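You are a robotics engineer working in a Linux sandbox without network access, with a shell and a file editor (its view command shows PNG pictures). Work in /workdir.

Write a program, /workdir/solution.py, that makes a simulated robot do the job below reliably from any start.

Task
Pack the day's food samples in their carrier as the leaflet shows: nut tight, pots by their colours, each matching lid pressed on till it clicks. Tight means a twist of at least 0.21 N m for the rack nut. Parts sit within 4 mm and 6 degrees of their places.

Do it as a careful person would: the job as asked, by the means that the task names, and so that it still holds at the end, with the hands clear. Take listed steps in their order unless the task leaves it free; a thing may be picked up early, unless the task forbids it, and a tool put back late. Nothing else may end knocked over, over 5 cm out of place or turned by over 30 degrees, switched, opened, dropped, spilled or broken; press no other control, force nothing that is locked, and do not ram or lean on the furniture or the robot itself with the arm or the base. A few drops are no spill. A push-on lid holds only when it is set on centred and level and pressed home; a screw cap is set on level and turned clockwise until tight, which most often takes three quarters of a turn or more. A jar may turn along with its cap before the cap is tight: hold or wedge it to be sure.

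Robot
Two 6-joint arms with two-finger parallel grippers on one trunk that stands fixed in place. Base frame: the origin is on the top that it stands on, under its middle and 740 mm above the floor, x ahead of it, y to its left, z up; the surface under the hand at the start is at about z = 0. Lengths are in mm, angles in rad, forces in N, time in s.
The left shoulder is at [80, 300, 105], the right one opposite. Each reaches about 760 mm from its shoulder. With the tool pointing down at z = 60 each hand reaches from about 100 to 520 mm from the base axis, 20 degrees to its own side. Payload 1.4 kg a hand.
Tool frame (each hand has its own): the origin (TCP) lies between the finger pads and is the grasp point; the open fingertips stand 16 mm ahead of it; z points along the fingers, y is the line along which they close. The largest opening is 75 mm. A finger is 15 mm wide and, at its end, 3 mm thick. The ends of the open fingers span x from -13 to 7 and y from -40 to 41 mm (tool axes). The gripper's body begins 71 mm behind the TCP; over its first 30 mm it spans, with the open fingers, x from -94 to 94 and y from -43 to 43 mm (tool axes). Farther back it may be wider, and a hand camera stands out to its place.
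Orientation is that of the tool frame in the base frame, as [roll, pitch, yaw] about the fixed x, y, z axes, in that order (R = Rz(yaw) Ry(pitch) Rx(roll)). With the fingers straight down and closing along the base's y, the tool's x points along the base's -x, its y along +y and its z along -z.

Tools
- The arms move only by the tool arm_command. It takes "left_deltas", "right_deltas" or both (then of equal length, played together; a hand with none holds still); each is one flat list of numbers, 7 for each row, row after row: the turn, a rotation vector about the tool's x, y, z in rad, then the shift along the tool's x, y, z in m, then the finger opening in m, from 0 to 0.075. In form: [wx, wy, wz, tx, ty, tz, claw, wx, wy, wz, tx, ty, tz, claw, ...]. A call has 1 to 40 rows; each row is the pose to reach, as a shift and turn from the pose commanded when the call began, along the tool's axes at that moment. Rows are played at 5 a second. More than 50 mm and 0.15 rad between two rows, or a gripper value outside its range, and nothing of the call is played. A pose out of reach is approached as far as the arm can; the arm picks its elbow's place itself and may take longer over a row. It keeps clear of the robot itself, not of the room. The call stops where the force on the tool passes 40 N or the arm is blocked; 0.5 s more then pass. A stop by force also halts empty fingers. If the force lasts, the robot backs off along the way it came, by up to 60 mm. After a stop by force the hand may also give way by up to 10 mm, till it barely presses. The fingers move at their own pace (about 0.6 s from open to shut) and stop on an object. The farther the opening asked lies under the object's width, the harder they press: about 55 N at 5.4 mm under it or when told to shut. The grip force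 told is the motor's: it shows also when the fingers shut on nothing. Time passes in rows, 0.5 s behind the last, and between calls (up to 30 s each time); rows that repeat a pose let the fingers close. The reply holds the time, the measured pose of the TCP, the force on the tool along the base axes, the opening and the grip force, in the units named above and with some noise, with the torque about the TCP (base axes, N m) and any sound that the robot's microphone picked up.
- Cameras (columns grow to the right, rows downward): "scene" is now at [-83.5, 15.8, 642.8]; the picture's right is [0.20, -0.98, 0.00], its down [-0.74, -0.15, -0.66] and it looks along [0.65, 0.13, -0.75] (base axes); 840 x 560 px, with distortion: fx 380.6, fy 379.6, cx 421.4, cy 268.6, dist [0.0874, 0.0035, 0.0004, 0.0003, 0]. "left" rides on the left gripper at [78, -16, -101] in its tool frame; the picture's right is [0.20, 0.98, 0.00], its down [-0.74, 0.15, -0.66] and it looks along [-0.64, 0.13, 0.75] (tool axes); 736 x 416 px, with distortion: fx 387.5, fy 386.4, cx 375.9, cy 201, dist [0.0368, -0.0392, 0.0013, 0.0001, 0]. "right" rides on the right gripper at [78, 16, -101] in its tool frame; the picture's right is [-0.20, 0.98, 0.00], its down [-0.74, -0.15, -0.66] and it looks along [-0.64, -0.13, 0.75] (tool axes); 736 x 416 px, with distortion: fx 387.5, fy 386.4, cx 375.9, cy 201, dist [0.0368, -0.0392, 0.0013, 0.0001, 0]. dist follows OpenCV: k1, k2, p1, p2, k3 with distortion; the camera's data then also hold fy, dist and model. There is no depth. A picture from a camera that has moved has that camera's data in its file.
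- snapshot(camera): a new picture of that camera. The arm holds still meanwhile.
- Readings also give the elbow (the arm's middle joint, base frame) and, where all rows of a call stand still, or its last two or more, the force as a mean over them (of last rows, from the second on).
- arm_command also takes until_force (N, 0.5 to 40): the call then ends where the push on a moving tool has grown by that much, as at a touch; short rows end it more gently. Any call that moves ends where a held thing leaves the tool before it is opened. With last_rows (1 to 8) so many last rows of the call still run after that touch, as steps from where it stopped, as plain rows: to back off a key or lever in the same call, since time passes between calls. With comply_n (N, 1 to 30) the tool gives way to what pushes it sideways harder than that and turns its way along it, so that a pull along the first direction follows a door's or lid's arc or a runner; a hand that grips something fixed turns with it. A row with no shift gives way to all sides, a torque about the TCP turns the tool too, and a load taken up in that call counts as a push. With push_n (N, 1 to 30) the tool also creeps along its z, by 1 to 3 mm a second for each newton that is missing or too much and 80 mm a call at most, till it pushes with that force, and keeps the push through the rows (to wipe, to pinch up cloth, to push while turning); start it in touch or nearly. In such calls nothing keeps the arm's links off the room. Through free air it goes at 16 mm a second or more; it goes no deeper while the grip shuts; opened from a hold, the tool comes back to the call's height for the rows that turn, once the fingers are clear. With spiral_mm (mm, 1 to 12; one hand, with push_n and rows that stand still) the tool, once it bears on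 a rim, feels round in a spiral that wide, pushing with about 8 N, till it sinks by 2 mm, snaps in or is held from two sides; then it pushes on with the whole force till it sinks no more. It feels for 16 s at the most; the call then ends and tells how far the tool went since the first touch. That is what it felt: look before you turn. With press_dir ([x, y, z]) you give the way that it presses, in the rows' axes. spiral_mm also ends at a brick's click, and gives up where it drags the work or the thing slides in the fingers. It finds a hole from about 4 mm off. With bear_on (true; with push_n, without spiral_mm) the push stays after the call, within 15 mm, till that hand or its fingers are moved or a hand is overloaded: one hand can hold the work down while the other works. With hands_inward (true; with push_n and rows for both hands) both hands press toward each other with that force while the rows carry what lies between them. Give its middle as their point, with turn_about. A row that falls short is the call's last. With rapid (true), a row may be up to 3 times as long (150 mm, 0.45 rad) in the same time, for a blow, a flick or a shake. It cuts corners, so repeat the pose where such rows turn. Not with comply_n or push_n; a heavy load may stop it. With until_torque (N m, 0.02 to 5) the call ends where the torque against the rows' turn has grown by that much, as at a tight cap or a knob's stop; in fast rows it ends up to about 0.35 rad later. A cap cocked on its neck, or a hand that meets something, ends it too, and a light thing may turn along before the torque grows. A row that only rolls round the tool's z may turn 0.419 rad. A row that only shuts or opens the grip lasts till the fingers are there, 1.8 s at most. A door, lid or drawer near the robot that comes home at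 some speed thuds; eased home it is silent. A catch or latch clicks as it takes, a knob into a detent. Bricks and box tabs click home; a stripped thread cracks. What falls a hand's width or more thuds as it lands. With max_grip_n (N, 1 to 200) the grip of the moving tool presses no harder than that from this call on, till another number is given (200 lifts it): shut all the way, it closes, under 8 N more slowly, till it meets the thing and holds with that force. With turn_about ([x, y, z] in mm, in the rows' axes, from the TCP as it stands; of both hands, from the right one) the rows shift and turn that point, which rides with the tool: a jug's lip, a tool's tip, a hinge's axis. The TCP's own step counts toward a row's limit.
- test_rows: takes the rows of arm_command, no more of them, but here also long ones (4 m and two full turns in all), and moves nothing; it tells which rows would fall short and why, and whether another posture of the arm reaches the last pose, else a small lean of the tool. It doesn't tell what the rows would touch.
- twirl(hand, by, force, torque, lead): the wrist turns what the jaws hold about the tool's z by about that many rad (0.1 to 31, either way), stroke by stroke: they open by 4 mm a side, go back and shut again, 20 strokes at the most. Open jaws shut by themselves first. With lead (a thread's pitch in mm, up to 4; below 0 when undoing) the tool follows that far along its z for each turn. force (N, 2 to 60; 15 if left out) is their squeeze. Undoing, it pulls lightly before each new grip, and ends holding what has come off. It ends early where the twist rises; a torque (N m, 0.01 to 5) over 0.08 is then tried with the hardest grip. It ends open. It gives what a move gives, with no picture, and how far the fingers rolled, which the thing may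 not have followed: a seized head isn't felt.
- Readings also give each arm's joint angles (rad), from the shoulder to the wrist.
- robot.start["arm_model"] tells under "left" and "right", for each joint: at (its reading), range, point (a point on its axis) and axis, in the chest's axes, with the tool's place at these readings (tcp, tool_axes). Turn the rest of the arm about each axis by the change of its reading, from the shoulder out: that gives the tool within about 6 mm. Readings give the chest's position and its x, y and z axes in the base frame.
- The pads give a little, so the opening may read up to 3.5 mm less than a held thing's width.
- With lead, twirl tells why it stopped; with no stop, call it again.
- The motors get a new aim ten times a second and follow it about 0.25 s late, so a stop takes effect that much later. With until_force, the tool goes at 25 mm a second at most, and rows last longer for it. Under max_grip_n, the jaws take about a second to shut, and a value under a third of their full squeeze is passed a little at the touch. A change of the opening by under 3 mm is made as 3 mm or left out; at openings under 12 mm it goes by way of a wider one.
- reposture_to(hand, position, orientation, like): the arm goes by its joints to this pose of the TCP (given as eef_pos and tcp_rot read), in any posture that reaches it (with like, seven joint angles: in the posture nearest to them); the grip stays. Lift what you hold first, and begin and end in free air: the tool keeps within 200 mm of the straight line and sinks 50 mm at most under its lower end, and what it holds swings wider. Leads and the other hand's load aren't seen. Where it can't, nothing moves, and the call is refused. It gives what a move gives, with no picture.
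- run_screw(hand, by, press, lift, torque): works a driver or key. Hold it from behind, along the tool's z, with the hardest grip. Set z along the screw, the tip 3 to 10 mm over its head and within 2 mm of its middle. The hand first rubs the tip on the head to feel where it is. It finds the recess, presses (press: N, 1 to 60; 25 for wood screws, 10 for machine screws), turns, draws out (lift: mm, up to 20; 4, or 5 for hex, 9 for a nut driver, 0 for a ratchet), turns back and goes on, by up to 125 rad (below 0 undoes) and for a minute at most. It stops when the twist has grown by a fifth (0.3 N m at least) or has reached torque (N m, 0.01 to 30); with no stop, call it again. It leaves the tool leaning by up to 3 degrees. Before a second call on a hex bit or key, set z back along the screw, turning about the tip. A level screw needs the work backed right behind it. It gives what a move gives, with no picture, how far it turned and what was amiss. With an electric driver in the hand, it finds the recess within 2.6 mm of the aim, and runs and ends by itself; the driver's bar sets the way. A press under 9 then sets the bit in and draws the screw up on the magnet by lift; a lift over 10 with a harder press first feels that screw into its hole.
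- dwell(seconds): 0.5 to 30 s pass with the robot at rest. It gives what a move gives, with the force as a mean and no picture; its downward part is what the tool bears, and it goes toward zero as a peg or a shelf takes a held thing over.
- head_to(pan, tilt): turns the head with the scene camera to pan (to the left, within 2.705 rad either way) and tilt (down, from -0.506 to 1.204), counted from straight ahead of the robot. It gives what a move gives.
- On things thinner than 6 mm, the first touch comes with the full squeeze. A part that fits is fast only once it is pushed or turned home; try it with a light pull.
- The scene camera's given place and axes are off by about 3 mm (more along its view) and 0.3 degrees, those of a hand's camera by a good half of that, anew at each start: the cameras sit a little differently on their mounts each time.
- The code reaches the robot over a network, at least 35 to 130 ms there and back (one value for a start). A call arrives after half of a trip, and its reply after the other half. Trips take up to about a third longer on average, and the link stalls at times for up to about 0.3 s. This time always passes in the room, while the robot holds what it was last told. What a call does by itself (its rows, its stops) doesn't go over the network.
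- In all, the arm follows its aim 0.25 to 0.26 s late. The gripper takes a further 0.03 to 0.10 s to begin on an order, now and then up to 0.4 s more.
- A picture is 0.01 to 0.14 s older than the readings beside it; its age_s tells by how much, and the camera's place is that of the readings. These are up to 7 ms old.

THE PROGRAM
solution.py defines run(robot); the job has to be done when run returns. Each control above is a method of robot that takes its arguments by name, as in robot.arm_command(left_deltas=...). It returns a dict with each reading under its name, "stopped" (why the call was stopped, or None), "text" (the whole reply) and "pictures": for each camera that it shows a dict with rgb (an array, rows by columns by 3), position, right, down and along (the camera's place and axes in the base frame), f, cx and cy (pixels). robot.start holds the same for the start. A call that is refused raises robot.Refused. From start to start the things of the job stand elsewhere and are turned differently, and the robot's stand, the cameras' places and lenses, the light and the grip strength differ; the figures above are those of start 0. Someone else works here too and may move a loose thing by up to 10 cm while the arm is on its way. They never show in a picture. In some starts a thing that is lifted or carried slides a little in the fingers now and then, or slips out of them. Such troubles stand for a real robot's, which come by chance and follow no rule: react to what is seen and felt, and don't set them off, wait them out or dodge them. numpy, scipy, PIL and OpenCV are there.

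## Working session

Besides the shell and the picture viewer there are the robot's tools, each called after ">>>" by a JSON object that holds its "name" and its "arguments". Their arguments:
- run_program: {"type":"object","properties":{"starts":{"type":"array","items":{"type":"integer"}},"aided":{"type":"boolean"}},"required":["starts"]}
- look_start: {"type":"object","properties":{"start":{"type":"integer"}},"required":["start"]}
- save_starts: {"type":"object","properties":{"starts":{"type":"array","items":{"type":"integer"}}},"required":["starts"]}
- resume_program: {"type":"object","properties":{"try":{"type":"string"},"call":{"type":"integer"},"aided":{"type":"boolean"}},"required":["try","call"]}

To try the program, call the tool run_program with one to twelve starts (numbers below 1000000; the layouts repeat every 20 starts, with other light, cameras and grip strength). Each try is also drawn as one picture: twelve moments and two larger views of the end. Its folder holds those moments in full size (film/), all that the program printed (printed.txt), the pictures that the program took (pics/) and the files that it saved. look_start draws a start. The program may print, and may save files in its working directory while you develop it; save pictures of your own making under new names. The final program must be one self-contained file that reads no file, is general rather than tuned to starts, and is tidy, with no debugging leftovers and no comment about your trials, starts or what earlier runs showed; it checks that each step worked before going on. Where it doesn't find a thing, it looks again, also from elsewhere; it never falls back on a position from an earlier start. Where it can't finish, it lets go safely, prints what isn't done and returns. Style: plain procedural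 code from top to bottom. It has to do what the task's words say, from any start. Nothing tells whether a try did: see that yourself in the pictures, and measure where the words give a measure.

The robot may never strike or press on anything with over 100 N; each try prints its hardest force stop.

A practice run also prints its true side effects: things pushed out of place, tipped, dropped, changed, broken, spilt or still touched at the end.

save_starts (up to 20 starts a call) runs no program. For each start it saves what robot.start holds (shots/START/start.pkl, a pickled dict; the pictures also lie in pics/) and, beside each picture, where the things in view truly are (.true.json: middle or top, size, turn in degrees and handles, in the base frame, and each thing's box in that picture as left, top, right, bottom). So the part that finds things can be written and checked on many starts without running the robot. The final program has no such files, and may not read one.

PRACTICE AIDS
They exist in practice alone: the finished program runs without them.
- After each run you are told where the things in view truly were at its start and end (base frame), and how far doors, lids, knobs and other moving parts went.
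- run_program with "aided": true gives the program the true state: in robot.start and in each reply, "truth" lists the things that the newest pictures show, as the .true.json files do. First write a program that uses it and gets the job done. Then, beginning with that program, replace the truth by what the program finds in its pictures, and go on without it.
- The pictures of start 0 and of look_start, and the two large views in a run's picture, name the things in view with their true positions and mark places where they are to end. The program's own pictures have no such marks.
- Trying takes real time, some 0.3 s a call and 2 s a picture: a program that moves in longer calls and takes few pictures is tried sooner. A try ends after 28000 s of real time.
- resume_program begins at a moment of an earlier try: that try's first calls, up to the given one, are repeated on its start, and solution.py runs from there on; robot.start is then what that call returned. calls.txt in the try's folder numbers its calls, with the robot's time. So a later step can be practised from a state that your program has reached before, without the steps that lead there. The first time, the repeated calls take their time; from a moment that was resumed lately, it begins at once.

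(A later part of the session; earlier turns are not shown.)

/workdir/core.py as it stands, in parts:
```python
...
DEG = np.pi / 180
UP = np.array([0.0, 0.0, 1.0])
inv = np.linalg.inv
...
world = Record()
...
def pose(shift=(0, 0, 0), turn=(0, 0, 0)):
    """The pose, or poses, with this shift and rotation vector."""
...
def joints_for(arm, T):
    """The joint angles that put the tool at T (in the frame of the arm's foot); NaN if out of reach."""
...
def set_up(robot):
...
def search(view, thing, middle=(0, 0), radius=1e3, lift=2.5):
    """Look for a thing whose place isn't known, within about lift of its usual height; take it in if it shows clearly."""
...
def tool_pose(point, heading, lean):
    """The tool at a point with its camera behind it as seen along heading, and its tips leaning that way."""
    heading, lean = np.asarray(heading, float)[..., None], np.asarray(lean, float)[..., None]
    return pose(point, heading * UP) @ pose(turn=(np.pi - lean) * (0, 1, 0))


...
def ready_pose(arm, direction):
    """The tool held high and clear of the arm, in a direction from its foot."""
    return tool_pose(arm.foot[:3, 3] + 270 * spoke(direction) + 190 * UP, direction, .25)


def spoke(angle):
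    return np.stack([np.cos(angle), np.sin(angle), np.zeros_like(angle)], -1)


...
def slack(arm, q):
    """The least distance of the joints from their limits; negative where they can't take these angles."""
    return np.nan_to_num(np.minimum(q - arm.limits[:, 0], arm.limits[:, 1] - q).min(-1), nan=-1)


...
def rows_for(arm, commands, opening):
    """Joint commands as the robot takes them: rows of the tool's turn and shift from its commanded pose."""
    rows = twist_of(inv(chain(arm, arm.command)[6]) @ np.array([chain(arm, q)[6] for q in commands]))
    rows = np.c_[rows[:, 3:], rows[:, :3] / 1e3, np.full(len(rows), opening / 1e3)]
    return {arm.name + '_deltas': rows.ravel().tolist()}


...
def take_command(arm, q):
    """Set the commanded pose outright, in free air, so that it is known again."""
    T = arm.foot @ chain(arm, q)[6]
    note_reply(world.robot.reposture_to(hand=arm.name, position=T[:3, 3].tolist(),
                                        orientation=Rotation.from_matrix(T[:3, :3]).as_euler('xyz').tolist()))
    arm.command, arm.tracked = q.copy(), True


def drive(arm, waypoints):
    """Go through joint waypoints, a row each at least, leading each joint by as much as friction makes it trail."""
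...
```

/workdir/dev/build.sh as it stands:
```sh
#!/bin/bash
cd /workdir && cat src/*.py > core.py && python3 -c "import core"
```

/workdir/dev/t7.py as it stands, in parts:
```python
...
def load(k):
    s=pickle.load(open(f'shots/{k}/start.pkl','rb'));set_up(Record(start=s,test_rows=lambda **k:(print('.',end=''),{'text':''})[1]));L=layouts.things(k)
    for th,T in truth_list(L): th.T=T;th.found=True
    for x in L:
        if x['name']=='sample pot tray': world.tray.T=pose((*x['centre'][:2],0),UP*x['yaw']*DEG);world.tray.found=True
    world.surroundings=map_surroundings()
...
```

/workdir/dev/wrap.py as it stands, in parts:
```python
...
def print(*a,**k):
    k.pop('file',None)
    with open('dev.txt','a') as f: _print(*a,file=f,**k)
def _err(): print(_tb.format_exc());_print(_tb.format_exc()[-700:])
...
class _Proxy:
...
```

```bash
cd /workdir; cat src/h_job.py
```

```text
# --------------------------------------------------------------------------------------- handling

def pick_up(plan):
    """Grip a thing as planned."""
    arm, thing, hold = plan.arm, plan.thing, HOLDS[plan.thing.kind]
    clear = hold.top - hold.tips + 8

    def aim():
        return tool_for(thing, where(thing), plan.grasp, heading_of(plan.pick))

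    def check():
        check_on(arm.camera, thing)

    park(other_arm(arm))
    arm.opening = plan.opening
    travel(arm, raised(aim(), clear + RUN_UP))
    check()
    rehearse(arm, aim, clear, clear, 4, check)
    rehearse(arm, aim, clear, 0, 2, check)
    set_fingers(arm, 0, hold.squeeze)
    if not -5 < arm.width - hold.width < 2.5:
        loosen(thing, spread(5, 3))
        raise Setback(f'the fingers missed the {thing.name}')
    plan.origin = seat_on(None, where(thing))
    world.vacated.append(Record(kind=thing.kind, seat=plan.origin))
    attach(thing, arm)
    loosen(thing, spread(1.5, 1))
    arm.held, arm.plan, thing.not_at = thing, plan, []


def check_hold(arm):
    """Feel whether the fingers still hold their thing."""
    thing = arm.held
    if arm.width < HOLDS[thing.kind].width / 3:
        arm.held = None
        lose(thing, f'the {thing.name} slipped out')


def carry_over(arm, seat, heading):
    """Bring the held thing over a seat, and rehearse the way down; returns the tool's pose at the seat."""
    thing, entry = arm.held, HOLDS[arm.held.kind].entry

    def aim():
        return tool_for(thing, place_of(seat), inv(thing.T), heading)

    def check():
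        check_hold(arm)
        loosen(thing, spread(.3, .2))
        if seat.parent is None:
            look(arm.camera)
        else:
            check_on(arm.camera, world.carrier)

    travel(arm, raised(aim(), entry + 5 + RUN_UP))
    check()
    rehearse(arm, aim, entry + 12, entry + 12, 6, check)
    rehearse(arm, aim, entry + 5, entry + 5, 1.2, check)
    return aim()


def lower_in(arm, T):
    """Lower the tool to T, never far beyond where it has got to; returns the height that is left."""
    left, before = where(arm)[2, 3] - T[2, 3], np.inf
    while 1.5 < left < before - 2:
        drive(arm, joint_path(arm, raised(T, np.linspace(left, max(left - 12, -2.5), 4)[1:])))
        left, before = where(arm)[2, 3] - T[2, 3], left
    return left


def jiggle(arm, T, radius):
    """Circle and twist a little while bearing lightly on what is in the way, so that the held thing drops in.

    The touch pushes the soft arm aside, so the circle's middle is set off the other way.
    """
    now = where(arm)[:3, 3]
    middle = np.r_[T[:2, 3] - np.clip(now[:2] - T[:2, 3], -5, 5), now[2] - 5]
    angles = np.linspace(0, 2 * np.pi, 13)
    sizes = np.minimum(np.minimum(angles, angles[::-1]), 1)
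    twists = np.sin(2 * angles) * (.7 * DEG * radius if arm.held.kind in SYMMETRY else 0)
    poses = pose(turn=np.outer(twists, UP)) @ pose_of((0, 0, 0), T[:3, :3])
    poses[:, :3, 3] = middle + radius * sizes[:, None] * spoke(angles)
    drive(arm, joint_path(arm, poses))


def set_down(arm, seat, heading):
    """Set the held thing on a seat; tells whether it went all the way."""
    entry = HOLDS[arm.held.kind].entry
    T = carry_over(arm, seat, heading)
    come_down(arm, T, entry + 5, max(entry - 10, -2))
    left, radius = lower_in(arm, T), 2
    while left > 2.5 and radius <= 4:
        jiggle(arm, T, radius)
        left, before = lower_in(arm, T), left
        radius = 2 if left < before - 8 else radius + 2
    check_hold(arm)
    return left < 2.5


def press_home(arm):
    """Press the held lid on, ever harder, till it is heard to click."""
    lid, q, point = arm.held, arm.q.copy(), where(arm.held)[:3, 3]
    try:
        for force in range(12, 37, 4):
            if press(arm, q, point, force)[arm.name + '_force'][2] > 30 or world.snaps > arm.plan.snaps:
                break
    except Setback as setback:
        print(setback)
    press(arm, q, point, 0)
    lid.clicked = world.snaps > arm.plan.snaps
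    return lid.clicked


def let_go(arm, parent):
    """Open the fingers, rise clear of the thing and see where it stays."""
    thing, hold = arm.held, HOLDS[arm.held.kind]
    play(arm, [arm.q + arm.trim])
    set_fingers(arm, arm.plan.opening)
    attach(thing, parent)
    loosen(thing, spread(1.5, 1))
    arm.held = None
    shift_up(arm, hold.top - hold.tips + 25)
    see_where_it_stays(arm, thing)


def move(plan):
    """Take a thing to its seat as planned."""
    arm, thing = plan.arm, plan.thing
    world.failures.append(plan.pick)  # a pose counts as failed till it has worked
    pick_up(plan)
    world.failures[-1], plan.snaps = plan.put, world.snaps
    for _ in range(3):
        if set_down(arm, plan.seat, heading_of(plan.put)) and (not on_pot(plan.seat) or press_home(arm)):
            let_go(arm, plan.seat.parent)
            world.failures.pop()
            return
    raise Setback(f'the {thing.name} will not go home')


def put_back(arm):
    """Set the held thing down where it was taken from."""
    set_down(arm, arm.plan.origin, heading_of(arm.plan.pick))
    let_go(arm, None)


def back_off():
    """After a setback: let go of what is only touched, and raise the hands that are low."""
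    for arm in world.arms:
        try:
            if arm.held:
                check_hold(arm)
        except Setback as setback:
            print(setback)
        try:
            if not arm.held and arm.opening == 0:
                set_fingers(arm, min(max(arm.width + 14, 42), 75))
            if where(arm)[2, 3] < 140:
                shift_up(arm, min(140 - where(arm)[2, 3], 50))
        except Setback as setback:
            print(setback)


# ---------------------------------------------------------------------------------------- the nut

TIGHT = .21  # N m
THREAD_PITCH = 1.25
# Where the tool grips the nut, at any height of it on the thread.
NUT_GRIP = 103 * UP


def plan_strokes():
    """The arm, the lean and the row of headings that give the longest easy stroke round the stud."""
    stud, ways = apply(where(world.carrier), [NUT_GRIP])[0], []
    for arm, lean in itertools.product(world.arms, np.arange(0, 26, 5) * DEG):
        direction, distance = bearing(arm, stud)
        headings = direction + np.arange(102, -103, -6) * DEG
        poses = tool_pose(stud, headings, lean)
        fits = slack(arm, readings_for(arm, raised(poses, 6))) > .08
        fits &= intrusion(terrain(arm, [world.nut]), poses, hand_points(HOLDS['nut'].opening)).around < 0
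        for good, run in itertools.groupby(range(len(fits)), fits.__getitem__):
            run = list(run)
            ways += [(len(run) - 40 * lean - distance / 50, arm, lean, headings[run])] * bool(good and len(run) > 5)
    if not ways:
        raise Setback('the nut is out of reach')
    return max(ways, key=lambda way: way[0])[1:]


def tighten():
    """Turn the nut down, stroke by stroke, till it resists with well over the twist that counts as tight."""
    nut, hold = world.nut, HOLDS['nut']
    arm, lean, headings = plan_strokes()

    def aim(heading=headings[0]):
        return tool_pose(apply(where(world.carrier), [NUT_GRIP])[0], heading, lean)

    def check():
        look(arm.camera)

    park(other_arm(arm))
    arm.opening = hold.opening
    travel(arm, raised(aim(), 32 + RUN_UP))
    check()
    rehearse(arm, aim, 32, 32, 3, check)
    come_down(arm, aim(), 32, 0)
    twists = [.06] * 3
    for _ in range(int(9 * 2 * np.pi / np.ptp(headings)) + 1):
        set_fingers(arm, 0, 45)
        if not -4 < arm.width - hold.width < 2.5:
            raise Setback('the fingers missed the nut')
        parts = 1 if nut.T[2, 3] > TUBE_TOP + 1.6 else len(headings) // 3
        for part in np.array_split(headings[1:], parts):
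            twists.append(drive(arm, joint_path(arm, aim(part)))[arm.name + '_ft_torque'][2])
            twist = min(twists[-2:]) - np.median(twists[:-2][:12])
            if twist > TIGHT + .08:
                break
        play(arm, [arm.q + arm.trim])
        set_fingers(arm, hold.opening)
        nut.T[2, 3] = max(nut.T[2, 3] - THREAD_PITCH * (headings[0] - part[-1]) / (2 * np.pi), TUBE_TOP)
        loosen(nut, spread((0, 0, .3), 0))
        loosen(world.carrier, spread((1, 1, 0), (0, 0, 1)))
        if twist > TIGHT + .08:
            shift_up(arm, 40)
            check()
            nut.tight = nut.T[2, 3] < TUBE_TOP + 2.5
            return
        drive(arm, joint_path(arm, aim(headings[::-1])))
        check()
    raise Setback('the nut keeps turning')


# ---------------------------------------------------------------------------------------- the job

def sits(thing, seat):
    """Whether a thing is on a seat, well within the 4 mm and 6 degrees that are allowed."""
    T = inv(seat.T) @ relate(thing, seat.parent)[0]
    turn = wrap(yaw_of(T), SYMMETRY[thing.kind]) if thing.kind in SYMMETRY else 0
    return (thing.found and thing.parent is seat.parent and (thing.kind != 'lid' or thing.clicked)
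            and norm(T[:2, 3]) < 3.5 and T[2, 3] < 3.5 and np.hypot(tilt_of(T), turn) < 5 * DEG)


def still_open(pairs):
    """The pairs of a thing and a seat for it of which neither is done with."""
    done = [(thing, seat) for thing, seat in pairs if sits(thing, seat)]
    return [(thing, seat) for thing, seat in pairs if not any(thing is a or seat is b for a, b in done)]


def next_plan(pairs):
    """The first good plan for one of the pairs; else one that sets a thing where it is easier to take; else any."""
    plans = []
    for thing, seat in pairs:
        plans += filter(None, [choose_plan(thing, seat)])
        if plans and plans[-1].cost < GOOD_COST:
            return plans[-1]
    for thing, seat in pairs:
        others = [where(other)[:3, 3] for other in world.things[1:-1] if other.found]
        for spot in (spot.seat for spot in world.vacated if spot.kind == thing.kind):
            if spot.T[2, 3] < 15 and norm(others - spot.T[:3, 3], axis=1).min() > 2 * HALF_WIDTH[thing.kind] + 5:
                first = choose_plan(thing, spot)
                before, thing.T = thing.T, inv(where(thing.parent)) @ spot.T
                second = first and choose_plan(thing, seat)
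                thing.T = before
                if second:
                    first.cost += second.cost + 2
                    plans.append(first)
    if not plans:
        raise Setback(f'there is no way to bring the {pairs[0][0].name} to its place')
    return min(plans, key=lambda plan: plan.cost)


def stow(pairs):
    """Do one step of the leaflet, given the pairs of a thing and a seat that it may take; tells whether it is done."""
    for _ in range(6 + 3 * len(pairs)):
        try:
            for arm in world.arms:
                if arm.held:
                    put_back(arm)
            if not still_open(pairs):
                break
            for thing in [world.carrier] + [thing for thing, _ in still_open(pairs)]:
                if not thing.found:
                    find(thing)
            move(next_plan(still_open(pairs)))
        except Setback as setback:
            print(setback)
            back_off()
    return not still_open(pairs)


def far_first(pairs, arm):
    """Far seats come first, so that the hand needn't reach over what it has set down."""
    return sorted(pairs, key=lambda pair: -bearing(arm, place_of(pair[1])[:3, 3])[1])


def screw_on():
    """Set the nut on the stud and tighten it; tells whether it is tight."""
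    for _ in range(4):
        if world.nut.tight or not stow([(world.nut, seat_on(world.carrier, pose(THREAD_START * UP)))]):
            break
        try:
            tighten()
        except Setback as setback:
            print(setback)
            back_off()
    return world.nut.tight


def pack_carrier():
    """Follow the leaflet; returns the names of the steps that are not done."""
    carrier = world.carrier
    pockets = [seat_on(carrier, pose((0, y, FLOOR_TOP))) for y in (-POCKET_Y, POCKET_Y)]
    packs = far_first([(pack, pocket) for pocket in pockets for pack in world.packs], world.left)
    rack = [(world.rack, seat_on(carrier, pose(WALL_TOP * UP)))]
    pots = far_first([(world.pots[colour], seat_on(carrier, pose((a * HOLE_X, b * HOLE_Y, PACK_TOP))))
                      for colour, (a, b) in CORNERS.items()], world.right)
    lids = [(world.lids[pot.colour], seat_on(pot, pose(LID_REST * UP))) for pot, _ in pots]
    steps = [('the cold packs', packs), ('the rack', rack), ('the nut', None), ('the pots', pots), ('the lids', lids)]
    for number, (_, pairs) in enumerate(steps):
        if not (stow(pairs) if pairs else screw_on()):
            return [name for name, _ in steps[number:]]
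    for arm in world.arms:
        park(arm)
    shows = look(world.scene).shows
    return [name for name, pairs in steps[3:] if still_open(pairs) or any(shows[thing.name] is False for thing, _ in pairs)]


def run(robot):
    set_up(robot)
    try:
        survey()
        undone = pack_carrier()
    except (Setback, robot.Refused) as setback:
        undone = [f'the job ({setback})']
    for arm in world.arms:
        try:
            if arm.held:
                put_back(arm)
            park(arm)
        except (Setback, robot.Refused) as setback:
            undone.append(f'clearing the {arm.name} hand ({setback})')
    print('Not done: ' + ', '.join(undone) if undone else 'The carrier is packed.')
```

```bash
cd /workdir; cat dev/p.sh dev/s.sh dev/wrap.py dev/common.py dev/t7.py dev/x11.py dev/ed.py dev/v.py; ls; ls -d runs/* 2>/dev/null | tail -20
```

```text
#!/bin/bash
# short view of a run's printout:  p.sh NNN[_startK] [grep -v pattern] [width]
for f in /workdir/runs/$1/dev.txt; do echo "#### $(basename $(dirname $f))"
sed -e 's/np.float64//g' -e 's/\([0-9]\.[0-9][0-9]\)[0-9]*/\1/g' -e "s/'centre': //g; s/'foot_top_z': //g; s/  */ /g; s/\.0\([], ]\)/\1/g" $f | grep -v -E "${2:-^ look|^== |rehearse|^ press|gripped|lower_in}" | cut -c1-${3:-220}; done
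#!/bin/bash
# only the unusual lines of a run
/workdir/dev/p.sh $1 '^ look|^== |rehearse|gripped|lower_in|^ press|heard: snap$| SITS |^PLAN.*[0-9] $|^ twists|^ nut:|^ carrier:|^TIGHTEN|^JIGGLE.* 2$' ${2:-150} | uniq -c | sed 's/^ *1 //' 


# ======================= DEV ONLY =======================
import pickle as _pk, time as _tm, traceback as _tb, os as _os
np.set_printoptions(precision=2, suppress=True, linewidth=220)
_print=print
def print(*a,**k):
    k.pop('file',None)
    with open('dev.txt','a') as f: _print(*a,file=f,**k)
def _err(): print(_tb.format_exc());_print(_tb.format_exc()[-700:])
_FOOD={'lentil':'red','omelette':'blue','salad':'green','custard':'yellow'}
class _Proxy:
    def __init__(s, robot, n=0): s.r=robot; s.start=robot.start; s.Refused=robot.Refused; s.n=n; s.truth=robot.start.get('truth'); s.clock=0; s.log=[]
    def __getattr__(s, name):
        def call(**k):
            r=getattr(s.r,name)(**k); s.n+=1; s.clock=r.get('clock',s.clock)
            if r.get('truth'): s.truth=r['truth']
            s.log.append((s.n,name,k,{a:b for a,b in r.items() if a not in('pictures',)}))
            extra=[l for l in r['text'].split('\n') if l.strip() and not any(l.startswith(p) for p in('clock','left_','right_','chest','head pan','left joints allow','right joints allow','stops so far'))]
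            if name not in('snapshot','test_rows') and (extra or r.get('stopped')): print('   [%d %s t=%.0f]'%(s.n,name,s.clock),r.get('stopped'),'|',' / '.join(extra)[:400])
            return r
        return call
def _state():
    return _pk.dumps({k:v for k,v in vars(world).items() if k!='robot'})
def checkpoint(tag=''):
    open('state_%03d.pkl'%world.robot.n,'wb').write(_state()); print('== checkpoint',world.robot.n,tag,'t=%.0f'%world.robot.clock,'cpu %.0f'%_tm.process_time())
_follow,_look,_develop=follow,look,develop
_fits=[]
_match=match
def match(view,thing,T,cov):
    f=_match(view,thing,T,cov); _fits.append(f); return f
def follow(view,thing):
    _fits.clear(); T0=relate(thing,view.camera)[0]; r=_follow(view,thing)
    if r is not None:
        f=max([f for f in _fits if f] or [None],key=lambda f:f.merit if f else 0); d=twist_of(inv(T0)@relate(thing,view.camera)[0])
        view.note=getattr(view,'note',[])+['%s%s %.2f/%.1f %.1f,%.1f'%('' if r else '!!',''.join(w[0] if i<len(thing.name.split())-1 else w for i,w in enumerate(thing.name.split())),f.merit if f else 0,f.share if f else 0,norm(d[:3]),norm(d[3:5 if thing.kind in('pot','lid','nut') else 6])/DEG)]
    return r
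def develop(camera,picture):
    _pk.dump((_state(),camera.name,{k:v for k,v in picture.items() if k!='rgb'}),open('look_%03d.pkl'%world.robot.n,'wb'))
    return _develop(camera,picture)
def look(camera):
    v=_look(camera); print('  look %d %s:'%(world.robot.n,camera.name),' | '.join(getattr(v,'note',[]))); return v
def truth_of(thing):
    best=None
    for t in world.robot.truth or []:
        n=t['name'];nm={'sample carrier':'carrier','pot rack':'rack','rack nut':'nut','cold pack':'cold pack'}.get(n)
        if n.endswith('sample pot'): nm=_FOOD[n.split()[0]]+' pot'
        if n.endswith('pot lid'): nm=n.split()[0]+' lid'
        if nm and thing.name.startswith(nm) and (best is None or norm(t['centre'][:2]-where(thing)[:2,3])<norm(best['centre'][:2]-where(thing)[:2,3])): best=t
    return best and {k:best[k] for k in('centre','yaw','tilt','foot_top_z')}
def resume_from(robot,path):
    vars(world).clear(); vars(world).update(_pk.load(open(path,'rb'))); vars(world).setdefault('failures',[]); world.robot=robot; robot.n=int(path[-7:-4])
def finish(robot):
    _pk.dump(robot.log,open('log.pkl','wb')); print('END calls',robot.n,'t',robot.clock,'cpu %.0f'%_tm.process_time())
_rehearse,_come_down,_lower_in,_move,_stow,_tighten,_survey,_set_down,_let_go,_find,_jiggle,_press,_run,_pick_up,_search=rehearse,come_down,lower_in,move,stow,tighten,survey,set_down,let_go,find,jiggle,press,run,pick_up,search
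def rehearse(arm,aim,clear,last,tol,check):
    def chk():
        T=raised(aim(),last);a=where(arm)[:3,3]-T[:3,3];check();T=raised(aim(),last);d=bearing(arm,T[:3,3])[0]
        R=np.array([spoke(d),spoke(d+np.pi/2),UP]);print('    rehearse at %.0f: track'%last,(R@a).round(1),'miss',(R@(where(arm)[:3,3]-T[:3,3])).round(1),'rot',(twist_of(where(arm)@inv(T))[3:]/DEG).round(1),'trim',(arm.trim*1e3).round())
    _rehearse(arm,aim,clear,last,tol,chk)
def show(p):
    a=p.arm;f=lambda T:'r%3.0f h%4.0f'%(bearing(a,T[:3,3])[1],wrap(heading_of(T)-bearing(a,T[:3,3])[0])/DEG)
    print('PLAN',p.thing.name,a.name,'open',p.opening,'lean %2.0f shift %2.0f'%(np.arcsin(p.grasp[2,0])/-DEG,p.grasp[0,3]),'pick',f(p.pick),'put',f(p.put),'cost %.1f tip %.0f top %.0f'%(p.cost,p.way.tip/DEG,p.way.poses[:,2,3].max()),'' if p.seat.parent is not None else 'RELAY')
def tline(th):
    t=truth_of(th);return '%s: true %s z%s yaw %s tilt %s'%(th.name,t['centre'][:2],t['foot_top_z'],t['yaw'],t['tilt']) if t else th.name+': no truth'
def tr(*ths):
    for th in ths: print('   ',tline(th),'est',(where(th)[:3,3]).round(1),'yaw %.1f'%(yaw_of(where(th))/DEG))
def ft(arm,r): print('   F',r[arm.name+'_force'],'M',r[arm.name+'_ft_torque'],'w',r[arm.name+'_width'],'ff',r[arm.name+'_finger_force'],'tcp',where(arm)[:3,3].round(1))
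def move(p): checkpoint('plan');show(p);_move(p)
def pick_up(p): _pick_up(p);print('  gripped',p.arm.width);checkpoint('gripped')
def lower_in(arm,T):
    left=_lower_in(arm,T);print('  lower_in left %.1f'%left,'off',(where(arm)[:3,3]-T[:3,3]).round(1));return left
def set_down(arm,seat,heading):
    ok=_set_down(arm,seat,heading)
    if not ok: print('STUCK',arm.held.name);tr(arm.held);checkpoint('stuck')
    return ok
def jiggle(arm,T,radius): print('JIGGLE',arm.held.name,radius);checkpoint('jiggle');_jiggle(arm,T,radius)
def press(arm,q,point,force):
    r=_press(arm,q,point,force);print('  press',force,r[arm.name+'_force'],((arm.q-q)*1e3).round());return r
def let_go(arm,parent):
    th=arm.held;seat=arm.plan.seat;_let_go(arm,parent);T=inv(seat.T)@relate(th,seat.parent)[0]
    print('  placed',T[:3,3].round(1),'tilt %.1f'%(tilt_of(T)/DEG),'SITS' if sits(th,seat) else 'NOT SEATED',tline(th))
def find(th): print('FIND',th.name);checkpoint('find');_find(th);tr(th)
def search(view,th,*a,**k):
    _fits.clear();r=_search(view,th,*a,**k);print('  look search',view.camera.name,th.name,r,sorted(['%.2f/%.1f'%(f.merit,f.share) for f in _fits if f])[::-1][:3]);return r
_drive=drive
def tighten():
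    global drive
    checkpoint('tighten');a,l,h=plan_strokes();print('TIGHTEN',a.name,round(l/DEG),round(np.ptp(h)/DEG));tw=[]
    def drive(arm,w):
        r=_drive(arm,w)
        if arm.opening==0: tw.append(r[arm.name+'_ft_torque'][2])
        return r
    try: _tighten()
    finally: drive=_drive;print('  twists',tw,'z %.1f'%world.nut.T[2,3],world.nut.tight);tr(world.nut,world.carrier)
def survey():
    _survey();checkpoint('surveyed')
    for th in world.things:
        t=truth_of(th)
        if not th.found or t and norm(where(th)[:2,3]-t['centre'][:2])>8: print('SURVEY',th.name,th.found,where(th)[:3,3],t)
def run(robot):
    robot=_Proxy(robot)
    try: _run(robot)
    except Exception: _err()
    finish(robot)
def resumed(robot,path,then=None):
    global set_up,survey
    set_up=lambda r:resume_from(r,path);survey=then or (lambda:None)
    robot=_Proxy(robot)
    try: _run(robot)
    except Exception: _err()
    finish(robot)
import sys; sys.path.insert(0,'dev')
from t1 import *
import layouts
def load(k):
    s=pickle.load(open(f'shots/{k}/start.pkl','rb'));set_up(Record(start=s,test_rows=lambda **k:(print('.',end=''),{'text':''})[1]));L=layouts.things(k)
    for th,T in truth_list(L): th.T=T;th.found=True
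    for x in L:
        if x['name']=='sample pot tray': world.tray.T=pose((*x['centre'][:2],0),UP*x['yaw']*DEG);world.tray.found=True
    world.surroundings=map_surroundings()
def show(th,p,t0):
    if p is None: print('  ',th.name,'NO PLAN %.1f'%(time.time()-t0));return
    a=p.arm;f=lambda T:'r%3.0f h%4.0f'%(bearing(a,T[:3,3])[1],wrap(heading_of(T)-bearing(a,T[:3,3])[0])/DEG)
    print('  ',th.name.ljust(12),a.name.ljust(5),'lean %2.0f shift %2.0f'%(np.arcsin(p.grasp[2,0])/-DEG,p.grasp[0,3]),'pick',f(p.pick),'put',f(p.put),'cost %.1f tip %.0f top %.0f  %.1fs'%(p.cost,p.way.tip/DEG,p.way.poses[:,2,3].max(),time.time()-t0))
def job(k,verbose=True):
    C=where(world.carrier)
    far=lambda a,s:-bearing(a,(C@s)[:3,3])[1]
    steps=[(p,s) for p,s in zip(world.packs[::-1],sorted([pose((0,y,10)) for y in(-40,40)],key=lambda s:far(world.left,s)))]+[(world.rack,pose((0,0,50))),(world.nut,pose((0,0,98.5)))]
    cs=sorted(CORNERS,key=lambda c:far(world.right,pose((CORNERS[c][0]*HOLE_X,CORNERS[c][1]*HOLE_Y,0))))
    steps+=[(world.pots[c],pose((CORNERS[c][0]*HOLE_X,CORNERS[c][1]*HOLE_Y,32))) for c in cs]+[(world.lids[c],pose((CORNERS[c][0]*HOLE_X,CORNERS[c][1]*HOLE_Y,92))) for c in cs]
    for th,seat in steps:
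        if th.found:
            t0=time.time();p=choose_plan(th,seat_on(world.carrier,seat));show(th,p,t0)
        th.T=C@seat@pose((0,0,-7.5*(th.kind=='nut')));th.found=True
        if th.kind=='nut':
            for arm in world.arms:
                s=''
                for lean in (0,5,10,15,20):
                    c=C[:3,3]+UP*106;hs=np.arange(114,-115,-6)*DEG;ok=slack(arm,readings_for(arm,tool_pose(c,bearing(arm,c)[0]+hs,lean*DEG)))>.08
                    s+=' %d:%d'%(lean,6*max(map(len,''.join('x' if o else ' ' for o in ok).split()),default=0))
                print('   strokes',arm.name,'r%.0f'%bearing(arm,c)[1],s)
if __name__=='__main__':
  for k in map(int,sys.argv[1:]):
    load(k);print(k);job(k)
def run(robot):
    n=int(open('/workdir/dev/n.txt').read())
    robot=_Proxy(robot);resume_from(robot,'/workdir/runs/022_start13/state_%03d.pkl'%n)
    try:
        arm=world.left;p=arm.plan;T=tool_for(arm.held,place_of(p.seat),inv(arm.held.T),heading_of(p.put))
        for r in (2,4):
            jiggle(arm,T,r);left=lower_in(arm,T);look(arm.camera);tr(arm.held)
            if left<2.5: break
    except Exception: _err()
def sub(path, old, new, count=1):
    s=open(path).read()
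    assert old in s, (path, old)
    open(path,'w').write(s.replace(old,new,count))
"""v.py RUN call call ... : replay the look of these calls offline and draw the outlines -> v/m.png"""
import sys,glob; sys.path.insert(0,'/workdir/dev'); sys.path.insert(0,'/workdir')
from t1 import *
from PIL import Image
def rundir(run): return glob.glob('/workdir/runs/%s*'%run)[0]
def load_look(run,n):
    d=rundir(run);looks=sorted(glob.glob(d+'/look_*.pkl'),key=lambda f:int(f.split('_')[-1][:-4]));pics=sorted(glob.glob(d+'/pics/*.png'),key=lambda f:int(f.split('/')[-1].split('_')[0]))
    f=pics[len(pics)-len(looks)+looks.index(d+'/look_%03d.pkl'%n)]
    st,cam,pic=pickle.load(open(d+'/look_%03d.pkl'%n,'rb'));assert cam in f,f
    vars(world).clear();vars(world).update(pickle.loads(st));pic['rgb']=np.array(Image.open(f).convert('RGB'))
    world.robot=Record(snapshot=lambda camera:{'pictures':{cam:pic}})
    return world.scene if cam=='scene' else getattr(world,cam).camera
def sheet(ims,cols=2,out='/workdir/v/m.png'):
    h=max(i.shape[0] for i in ims);w=max(i.shape[1] for i in ims);W=np.zeros((h*((len(ims)+cols-1)//cols),w*min(cols,len(ims)),3),np.uint8)
    for k,i in enumerate(ims): W[k//cols*h:k//cols*h+i.shape[0],k%cols*w:k%cols*w+i.shape[1]]=i
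    cv2.imwrite(out,W[...,::-1])
if __name__=='__main__':
    ims=[];crop=None;args=sys.argv[2:]
    if args[0].startswith('c'): crop=list(map(int,args[0][1:].split(',')));args=args[1:]
    for n in map(int,args):
        v=look(load_look(sys.argv[1],n));print(n,{k:x for k,x in v.shows.items() if x is not None});im=overlay(v,2)
        im=im[2*crop[1]:2*crop[3],2*crop[0]:2*crop[2]].copy() if crop else cv2.resize(im,None,fx=.5,fy=.5,interpolation=cv2.INTER_AREA)
        cv2.putText(im,str(n),(4,16),0,.5,(255,0,255),1);ims.append(im)
    sheet(ims,3 if crop else 2)
core.py
dev
pics
runs
shots
solution.py
src
start0
v
runs/016_start0
runs/017_start0
runs/018_start0
runs/019_start0
runs/020_start19
runs/021_start19
runs/021_start2
runs/022_start11
runs/022_start13
runs/022_start19
runs/022_start5
runs/023_start13
runs/024_start1
runs/024_start3
runs/024_start33
runs/024_start39
runs/024_start4
runs/024_start6
runs/024_start7
runs/024_start8
```

```bash
cd /workdir; dev/s.sh 024_start33 200 | head -50; echo; dev/p.sh 024_start4 '^ look|^== |rehearse|gripped|lower_in|^ press|heard: snap$| SITS |^PLAN' 900 | head -40
```

```text
#### 024_start33
 [399 arm_command t=362] None | right hand out of reach, approached as far as the arm can: row 8 (row 8: the arm would meet the robot's body; short by 20 mm and 0.03 rad)
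the arm fell short
 [606 arm_command t=716] None | right hand out of reach, approached as far as the arm can: row 20 (row 20: the arm would meet the robot's body; short by 7 mm and 0 rad)
the arm fell short
the green lid has moved
the green lid has gone
FIND green lid
 green lid: true [334, -274] z[4, 16] yaw 102 tilt 180 est [ 334.3 -273.9 5. ] yaw 148.0
JIGGLE green lid 4
STUCK green lid
 green lid: true [309, -61] z[98, 110] yaw 96 tilt 180 est [310.5 -59.9 97.3] yaw 140.6
JIGGLE green lid 4
STUCK green lid
 green lid: true [309, -61] z[98, 110] yaw 96 tilt 180 est [310.4 -61.3 97.2] yaw 140.0
JIGGLE green lid 4
STUCK green lid
 green lid: true [308, -61] z[98, 110] yaw 95 tilt 180 est [310.3 -61.1 97.2] yaw 141.7
the green lid will not go home
 placed [-150.2 156.1 -85.9] tilt 0.6 NOT SEATED green lid: true [332, -275] z[4, 16] yaw 102 tilt 180
JIGGLE green lid 4
STUCK green lid
 green lid: true [308, -62] z[98, 110] yaw 64 tilt 180 est [308.6 -61.4 98.3] yaw 114.9
JIGGLE green lid 4
STUCK green lid
 green lid: true [308, -61] z[98, 110] yaw 64 tilt 179 est [308.4 -60.8 98.6] yaw 114.8
JIGGLE green lid 4
STUCK green lid
 green lid: true [307, -61] z[98, 110] yaw 64 tilt 180 est [309.1 -60.6 96.6] yaw 114.4
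the green lid will not go home
 placed [-149.8 157.4 -84.6] tilt 0.3 NOT SEATED green lid: true [332, -275] z[4, 16] yaw 103 tilt 180
JIGGLE green lid 4
STUCK green lid
 green lid: true [308, -60] z[98, 111] yaw 151 tilt 179 est [308.8 -60.9 98.4] yaw -161.7
JIGGLE green lid 4
STUCK green lid
 green lid: true [308, -60] z[98, 111] yaw 151 tilt 179 est [309.8 -60.1 98.7] yaw -161.7
JIGGLE green lid 4
STUCK green lid
 green lid: true [308, -62] z[98, 111] yaw 150 tilt 179 est [309.6 -62.5 98.7] yaw -161.7
the green lid will not go home
 placed [-150.2 159.9 -85.6] tilt 0.5 NOT SEATED green lid: true [330, -278] z[4, 16] yaw 103 tilt 180
JIGGLE green lid 4
STUCK green lid
 green lid: true [308, -62] z[98, 111] yaw 18 tilt 179 est [309.4 -60.6 97.1] yaw 65.6
JIGGLE green lid 4
STUCK green lid
 green lid: true [308, -61] z[98, 111] yaw 18 tilt 179 est [309.2 -60.4 97.1] yaw 64.5
JIGGLE green lid 4
STUCK green lid

#### 024_start4
TIGHTEN left 0 204
 [230 arm_command t=673] stopped in row 7 (left hand): the held thing left the tool; the commanded pose is now the measured one | stopped in row 7 (left hand): the held thing left the tool; the commanded pose is now the measured one
 twists [0.08, 0.07, 0.04, 0.05, 0.06, 0.04, 0.07, 0.06, 0.07, 0.1, 0.09, 0.07, 0.05, 0.06, 0.09, 0.04, 0.07, 0.08, 0.08, 0.06, 0.06, 0, -0.01, 0.02, 0.08, 0.06, 0.06, 0.18, 0.34, 0.57, 0.27, 0.23, 0.6, 0.19, 0.62, 0.14] z 91.2 False
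 nut: true [323, 18] z[91, 105] yaw -86 tilt 0 est [326.1 18.6 91.1] yaw -157.7
 carrier: true [323, 18] z[0, 105] yaw 82 tilt 0 est [326.3 18.7 -0.1] yaw 82.6
stopped in row 7 (left hand): the held thing left the tool; the commanded pose is now the measured one
TIGHTEN left 0 204
 [245 arm_command t=709] stopped in row 7 (left hand): the held thing left the tool; the commanded pose is now the measured one | stopped in row 7 (left hand): the held thing left the tool; the commanded pose is now the measured one
 twists [0.33, 0.63, 0.23, 0.71, 0.13] z 91.2 False
 nut: true [323, 19] z[91, 105] yaw -88 tilt 0 est [325.8 18.8 91.1] yaw -157.8
 carrier: true [323, 19] z[0, 105] yaw 82 tilt 0 est [326. 18.9 -0.1] yaw 82.6
stopped in row 7 (left hand): the held thing left the tool; the commanded pose is now the measured one
TIGHTEN left 0 204
 [275 arm_command t=777] stopped in row 1 (left hand): the held thing left the tool; the commanded pose is now the measured one | stopped in row 1 (left hand): the held thing left the tool; the commanded pose is now the measured one
 twists [0.31, 0.63, 0.32, 0.58, 0.37, 0.56, 0.34, 0.44, 0.4, 0.58, 0.44, 0.33, 0.46, 0.47, 0.06] z 91.1 False
 nut: true [323, 19] z[91, 105] yaw -92 tilt 0 est [325.2 19.4 91.1] yaw -158.0
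 carrier: true [323, 19] z[0, 105] yaw 82 tilt 0 est [325.4 19.4 -0.1] yaw 82.5
stopped in row 1 (left hand): the held thing left the tool; the commanded pose is now the measured one
TIGHTEN left 0 204
 twists [0.36, 0.4] z 91.1 True
 nut: true [323, 19] z[91, 105] yaw -92 tilt 0 est [323.8 18.5 91. ] yaw -158.6
 carrier: true [323, 19] z[0, 105] yaw 82 tilt 0 est [324. 18.6 -0.1] yaw 82.3
the yellow pot has moved
Not done: the pots
END calls 488 t 1262.7 cpu 115
```

```bash
cd /workdir; for k in 1 3 6 7 8; do grep -h -A1 -E "TIGHTEN" runs/024_start$k/dev.txt | grep -v look | head -2; grep -h "twists" runs/024_start$k/dev.txt; done; grep -h twists runs/02[12]*/dev.txt
```

```text
TIGHTEN left 0 204
  twists [0.06, 0.01, 0.08, 0.03, 0.06, 0.07, 0.06, 0.1, 0.07, 0.0, 0.01, 0.07, 0.06, 0.04, 0.03, 0.06, 0.04, 0.04, 0.05, 0.02, 0.11, 0.08, 0.1, 0.07, 0.08, 0.03, 0.06, 0.2, 0.61, 0.5] z 91.2 True
TIGHTEN left 0 204
  twists [0.09, 0.08, 0.09, 0.06, 0.03, 0.15, 0.04, 0.03, 0.07, 0.03, 0.02, 0.02, 0.08, 0.01, 0.01, 0.07, 0.04, 0.05, 0.05, 0.02, 0.05, 0.04, 0.04, 0.02, 0.03, 0.02, 0.07, 0.23, 0.48, 0.12, 0.68, 0.57] z 91.2 True
TIGHTEN left 0 204
  twists [0.1, 0.04, 0.04, 0.05, 0.01, 0.09, 0.04, 0.09, 0.03, 0.07, 0.11, 0.05, 0.05, 0.07, 0.06, 0.05, 0.03, 0.05, 0.07, 0.09, 0.01, 0.1, 0.0, 0.02, 0.05, 0.02, 0.07, 0.27, 0.37, 0.63] z 90.7 True
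TIGHTEN right 5 204
  twists [0.04, 0.04, 0.04, 0.1, 0.06, 0.03, 0.01, 0.0, 0.08, 0.03, 0.12, 0.03, 0.1, 0.06, 0.07, 0.09, 0.01, 0.08, 0.03, 0.07, 0.05, 0.05, -0.01, 0.03, 0.02, 0.04, 0.13, 0.21, 0.47, 0.65] z 90.9 True
TIGHTEN left 0 204
  twists [0.06, 0.01, 0.08, 0.06, 0.03, 0.05, 0.04, 0.03, 0.09, 0.04, 0.1, 0.04, 0.06, 0.0, 0.02, 0.07, 0.03, 0.08, 0.05, 0.06, 0.07, 0.08, 0.08, 0.02, 0.05, 0.03, 0.01, 0.07, 0.04, 0.08, 0.01, -0.01, 0.07, 0.09, 0.01, 0.0, 0.15, 0.29, 0.59, 0.71] z 90.9 True
  twists [0.05, 0.04, 0.04, 0.06, 0.01, 0.09, 0.05, 0.02, 0.06, 0.01, 0.06, 0.06, 0.07, -0.06, 0.01, 0.06, 0.08, 0.08, 0.01, 0.03, 0.08, 0.04, 0.01, 0.05, -0.04, 0.02, 0.05, 0.2, 0.54, 0.47] z 91.1 True
  twists [0.07, 0.07, 0.02, 0.11, 0.11, 0.1, 0.07, 0.07, 0.07, 0.04, 0.04, 0.06, 0.02, 0.09, 0.11, 0.05, 0.07, 0.27, 0.6, 0.48] z 91.0 True
  twists [0.04, 0.05, 0.07, 0.09, 0.0, 0.08, 0.05, 0.08, 0.06, 0.03, 0.1, 0.07, 0.11, 0.05, 0.05, 0.06, 0.05, 0.09, 0.08, 0.06, 0.05, 0.06, 0.11, 0.02, 0.05, 0.04, 0.0, 0.12, 0.36, 0.67] z 91.1 True
  twists [0.05, 0.05, 0.0, 0.0, 0.06, -0.01, 0.07, 0.03, 0.01, -0.02, 0.03, 0.04, 0.01, 0.08, 0.06, -0.02, 0.03, 0.04, 0.01, 0.05, 0.05, 0.01, 0.03, 0.02, 0.03, 0.0, 0.11, 0.36, 0.29, 0.72, 0.34] z 90.8 True
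  twists [0.07, 0.05, 0.06, 0.06, 0.04, 0.0, 0.08, 0.1, 0.05, 0.02, 0.04, 0.06, 0.06, 0.07, 0.05, 0.1, 0.07, 0.04, 0.07, 0.07, 0.05, 0.07, 0.06, 0.05, 0.04, 0.05, 0.13, 0.08, 0.45, 0.7] z 90.9 True
```

```bash
cd /workdir; cat > /tmp/q1.py <<'E'
import sys,glob,pickle,collections,re
sys.path.insert(0,'/workdir')
for d in sorted(glob.glob('runs/024*')):
    try: L=pickle.load(open(d+'/log.pkl','rb'))
    except Exception as e: print(d,e); continue
    t=[(n,k,r) for n,name,k,r in L if name=='test_rows']
    c=collections.Counter(re.sub(r'[0-9.]+','N',r['text'])[:230] for n,k,r in t)
    print(d,len(t),len(L))
    for a,b in c.most_common(4): print('    ',b,a.replace('\n',' / '))
E
python3 /tmp/q1.py; dev/p.sh 024_start33 '^ look|^== |rehearse|gripped|lower_in|^ press|heard: snap$| SITS ' 200 | head -24; dev/s.sh 024_start39 | head -20
```

```text
runs/024_start1 126 551
     57 every row is in reach
     10 right hand would fall short: row N, N (row N: the arm would meet the robot's body; short by N mm and N rad; no clear posture reaches the last pose from here; it does with the tool turned by [-N, N, -N] rad about the base axes)
     10 right hand would fall short: row N (row N: the arm would meet the robot's body; short by N mm and N rad; no clear posture reaches the last pose from here; it does with the tool turned by [-N, N, N] rad about the base axes)
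     9 left hand would fall short: row N, N, N (row N: the arm would meet the robot's body; short by N mm and N rad; no clear posture reaches the last pose from here; it does with the tool turned by [-N, N, N] rad about the base axes)
runs/024_start3 63 475
     42 every row is in reach
     5 right hand would fall short: row N (row N: the arm would meet the robot's body; short by N mm and N rad; no clear posture reaches the last pose from here; it does with the tool turned by [-N, N, N] rad about the base axes)
     5 right hand would fall short: row N, N (row N: the arm would meet the robot's body; short by N mm and N rad; no clear posture reaches the last pose from here; it does with the tool turned by [-N, N, -N] rad about the base axes)
     3 right hand would fall short: row N (row N: the arm would meet the robot's body; short by N mm and N rad; no clear posture reaches the last pose from here; it does with the tool turned by [-N, N, -N] rad about the base axes)
runs/024_start33 458 1708
     64 every row is in reach
     55 right hand would fall short: row N, N, N, N (row N: the arm would meet the other arm; short by N mm and N rad; no clear posture reaches the last pose from here; it does with the tool turned by [-N, N, N] rad about the base axes)
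     44 right hand would fall short: row N, N, N, N (row N: the arm would meet the other arm; short by N mm and N rad; another posture of the arm reaches the last pose)
     39 right hand would fall short: row N, N, N, N (row N: the arm would meet the other arm; short by N mm and N rad; no clear posture reaches the last pose from here; it does with the tool turned by [-N, N, -N] rad about the base axes)
runs/024_start39 1548 1579
     414 left hand would fall short: row N, N (row N: the arm would meet the robot's body; short by N mm and N rad; no clear posture reaches the last pose from here)
     414 left hand would fall short: row N, N, N (row N: the arm would meet the robot's body; short by N mm and N rad; no clear posture reaches the last pose from here; it does with the tool turned by [-N, N, -N] rad about the base axes)
     288 left hand would fall short: row N, N (row N: the arm would meet the robot's body; short by N mm and N rad; no clear posture reaches the last pose from here; it does with the tool turned by [-N, N, -N] rad about the base axes)
     216 left hand would fall short: row N, N, N (row N: the arm would meet the robot's body; short by N mm and N rad; no clear posture reaches the last pose from here)
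runs/024_start4 11 488
     8 every row is in reach
     1 right hand would fall short: row N, N (row N: the arm would meet the robot's body; short by N mm and N rad; no clear posture reaches the last pose from here; it does with the tool turned by [-N, N, -N] rad about the base axes)
     1 right hand would fall short: row N, N, N (row N: the arm would meet the robot's body; short by N mm and N rad; no clear posture reaches the last pose from here; it does with the tool turned by [-N, N, -N] rad about the base axes)
     1 right hand would fall short: row N (row N: the arm would meet the robot's body; short by N mm and N rad; no clear posture reaches the last pose from here; it does with the tool turned by [-N, N, -N] rad about the base axes)
runs/024_start6 78 591
     49 every row is in reach
     5 right hand would fall short: row N (row N: the arm would meet the robot's body; short by N mm and N rad; no clear posture reaches the last pose from here; it does with the tool turned by [-N, N, N] rad about the base axes)
     5 right hand would fall short: row N (row N: the arm would meet the robot's body; short by N mm and N rad; no clear posture reaches the last pose from here; it does with the tool turned by [-N, N, -N] rad about the base axes)
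     4 left hand would fall short: row N, N, N (row N: joint N at its end (N is at the shoulder); short by N mm and N rad; another posture of the arm reaches the last pose)
runs/024_start7 50 447
     41 every row is in reach
     4 right hand would fall short: row N (row N: the arm would meet the robot's body; short by N mm and N rad; no clear posture reaches the last pose from here; it does with the tool turned by [-N, N, -N] rad about the base axes)
     2 right hand would fall short: row N, N (row N: the arm would meet the robot's body; short by N mm and N rad; no clear posture reaches the last pose from here; it does with the tool turned by [-N, N, N] rad about the base axes)
     1 right hand would fall short: row N (row N: the arm would meet the robot's body; short by N mm and N rad; no clear posture reaches the last pose from here; it does with the tool turned by [-N, -N, -N] rad about the base axes)
runs/024_start8 52 463
     31 every row is in reach
     5 right hand would fall short: row N (row N: the arm would meet the robot's body; short by N mm and N rad; no clear posture reaches the last pose from here; it does with the tool turned by [-N, N, -N] rad about the base axes)
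     3 left hand would fall short: row N, N, N (row N: joint N at its end (N is at the shoulder); short by N mm and N rad; another posture of the arm reaches the last pose)
     3 right hand would fall short: row N (row N: the arm would meet the robot's body; short by N mm and N rad; no clear posture reaches the last pose from here; it does with the tool turned by [-N, N, N] rad about the base axes)
#### 024_start33
PLAN cold pack 1 left open 68 lean 5 shift 35 pick r199 h -55 put r426 h -28 cost 2.8 tip 6 top 145 
JIGGLE cold pack 1 2
PLAN cold pack 2 left open 68 lean 5 shift 29 pick r140 h -41 put r389 h -17 cost 1.3 tip 0 top 160 
PLAN rack left open 46 lean 10 shift -0 pick r286 h -29 put r377 h 20 cost 0.8 tip 0 top 146 
PLAN nut right open 42 lean 5 shift -1 pick r137 h 9 put r347 h -1 cost 12.6 tip 0 top 138 
 [399 arm_command t=362] None | right hand out of reach, approached as far as the arm can: row 8 (row 8: the arm would meet the robot's body; short by 20 mm and 0.03 rad)
the arm fell short
PLAN nut right open 42 lean -5 shift 1 pick r139 h -21 put r348 h -91 cost 1.3 tip 0 top 138 
TIGHTEN right 0 204
 twists [0.07, 0.06, 0.06, 0.07, 0.03, 0.03, 0.1, 0.1, 0.09, 0.1, 0.06, 0.07, 0.05, 0.08, 0.06, 0, 0.09, 0.03, 0.11, 0.09, 0.08, 0.13, 0.07, 0.06, 0.04, 0.06, 0.04, 0.26, 0.38, 0.28, 0.47, 0.6] z 91 T
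 nut: true [263, -19] z[91, 105] yaw -179 tilt 0 est [262.5 -19.6 91.2] yaw 82.4
 carrier: true [263, -19] z[0, 105] yaw 98 tilt 0 est [262.7 -19.6 0.2] yaw 97.7
PLAN yellow pot right open 62 lean 5 shift -0 pick r110 h 48 put r407 h -2 cost 0.5 tip 6 top 173 
 [606 arm_command t=716] None | right hand out of reach, approached as far as the arm can: row 20 (row 20: the arm would meet the robot's body; short by 7 mm and 0 rad)
the arm fell short
PLAN yellow pot right open 62 lean 5 shift -0 pick r110 h -28 put r406 h -2 cost 0.4 tip 6 top 173 
PLAN blue pot right open 62 lean 0 shift -0 pick r103 h -21 put r357 h 19 cost 0.2 tip 0 top 135 
PLAN green pot right open 62 lean 0 shift -0 pick r230 h 2 put r346 h -36 cost 0.2 tip 0 top 129 
PLAN red pot right open 62 lean 5 shift -0 pick r234 h 2 put r285 h -1 cost 0.3 tip 0 top 130 
PLAN yellow lid right open 64 lean 5 shift -1 pick r163 h -14 put r404 h -3 cost 0.7 tip 0 top 138 
PLAN blue lid right open 64 lean 25 shift -5 pick r322 h -12 put r354 h 6 cost 6 tip 0 top 138 
PLAN green lid right open 64 lean 0 shift -0 pick r304 h 93 put r346 h 8 cost 1.1 tip 0 top 126 
the green lid has moved
#### 024_start39
     18 out of reach
Not done: the cold packs, the rack, the nut, the pots, the lids
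END calls 1579 t 126.2 cpu 127
```

```bash
cd /workdir; cat > dev/x12.py <<'E'
def run(robot):
    import re
    robot=_Proxy(robot);set_up(robot)
    for arm in world.arms:
        take_command(arm, joints_for(arm, inv(arm.foot) @ ready_pose(arm, 0.0)))
        drive(arm, [arm.command + (arm.side, 0, 0, 0, 0, 0)])
    rng=np.random.default_rng(1);out=[]
    try:
      for it in range(520):
        arm=world.arms[it%2];d=-arm.side*rng.uniform(-45,55)*DEG;op=rng.uniform(35,70)
        h0=rng.uniform(-90,90);qs=[joints_for(arm,inv(arm.foot)@ready_pose(arm,d))];S=[]
        while len(S)<10:
            r=rng.uniform(80,190);z=rng.choice([rng.uniform(5,70),rng.uniform(5,170)]);h=h0+rng.uniform(-25,25);lean=rng.uniform(-25,35)
            T=tool_pose(r*spoke(d)+z*UP,d+h*DEG,lean*DEG);O=pose(110*spoke(d))@T
            q,qo=joints_for(arm,T),joints_for(arm,O)
            if min(slack(arm,q),slack(arm,qo))<.03:
                h0=h0*.98;continue
            qs+=[qo,q];S.append((q,r,z,h,lean,d))
        try: t=robot.test_rows(**rows_for(arm,qs,op))['text']
        except robot.Refused as e: print('refused',e);continue
        m=re.search(r'short: row ([0-9, ]+)',t);bad=[int(x) for x in m.group(1).replace(',',' ').split()] if m else []
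        out.append((arm.name,op,S,bad,t))
    except Exception: _err()
    _pk.dump(out,open('guard.pkl','wb'))
E
cat dev/mk.sh; dev/build.sh; dev/mk.sh dev/x12.py
```

```text
#!/bin/bash
cd /workdir && dev/build.sh && cat core.py dev/wrap.py dev/common.py $1 > solution.py && python3 -c "import solution"
```

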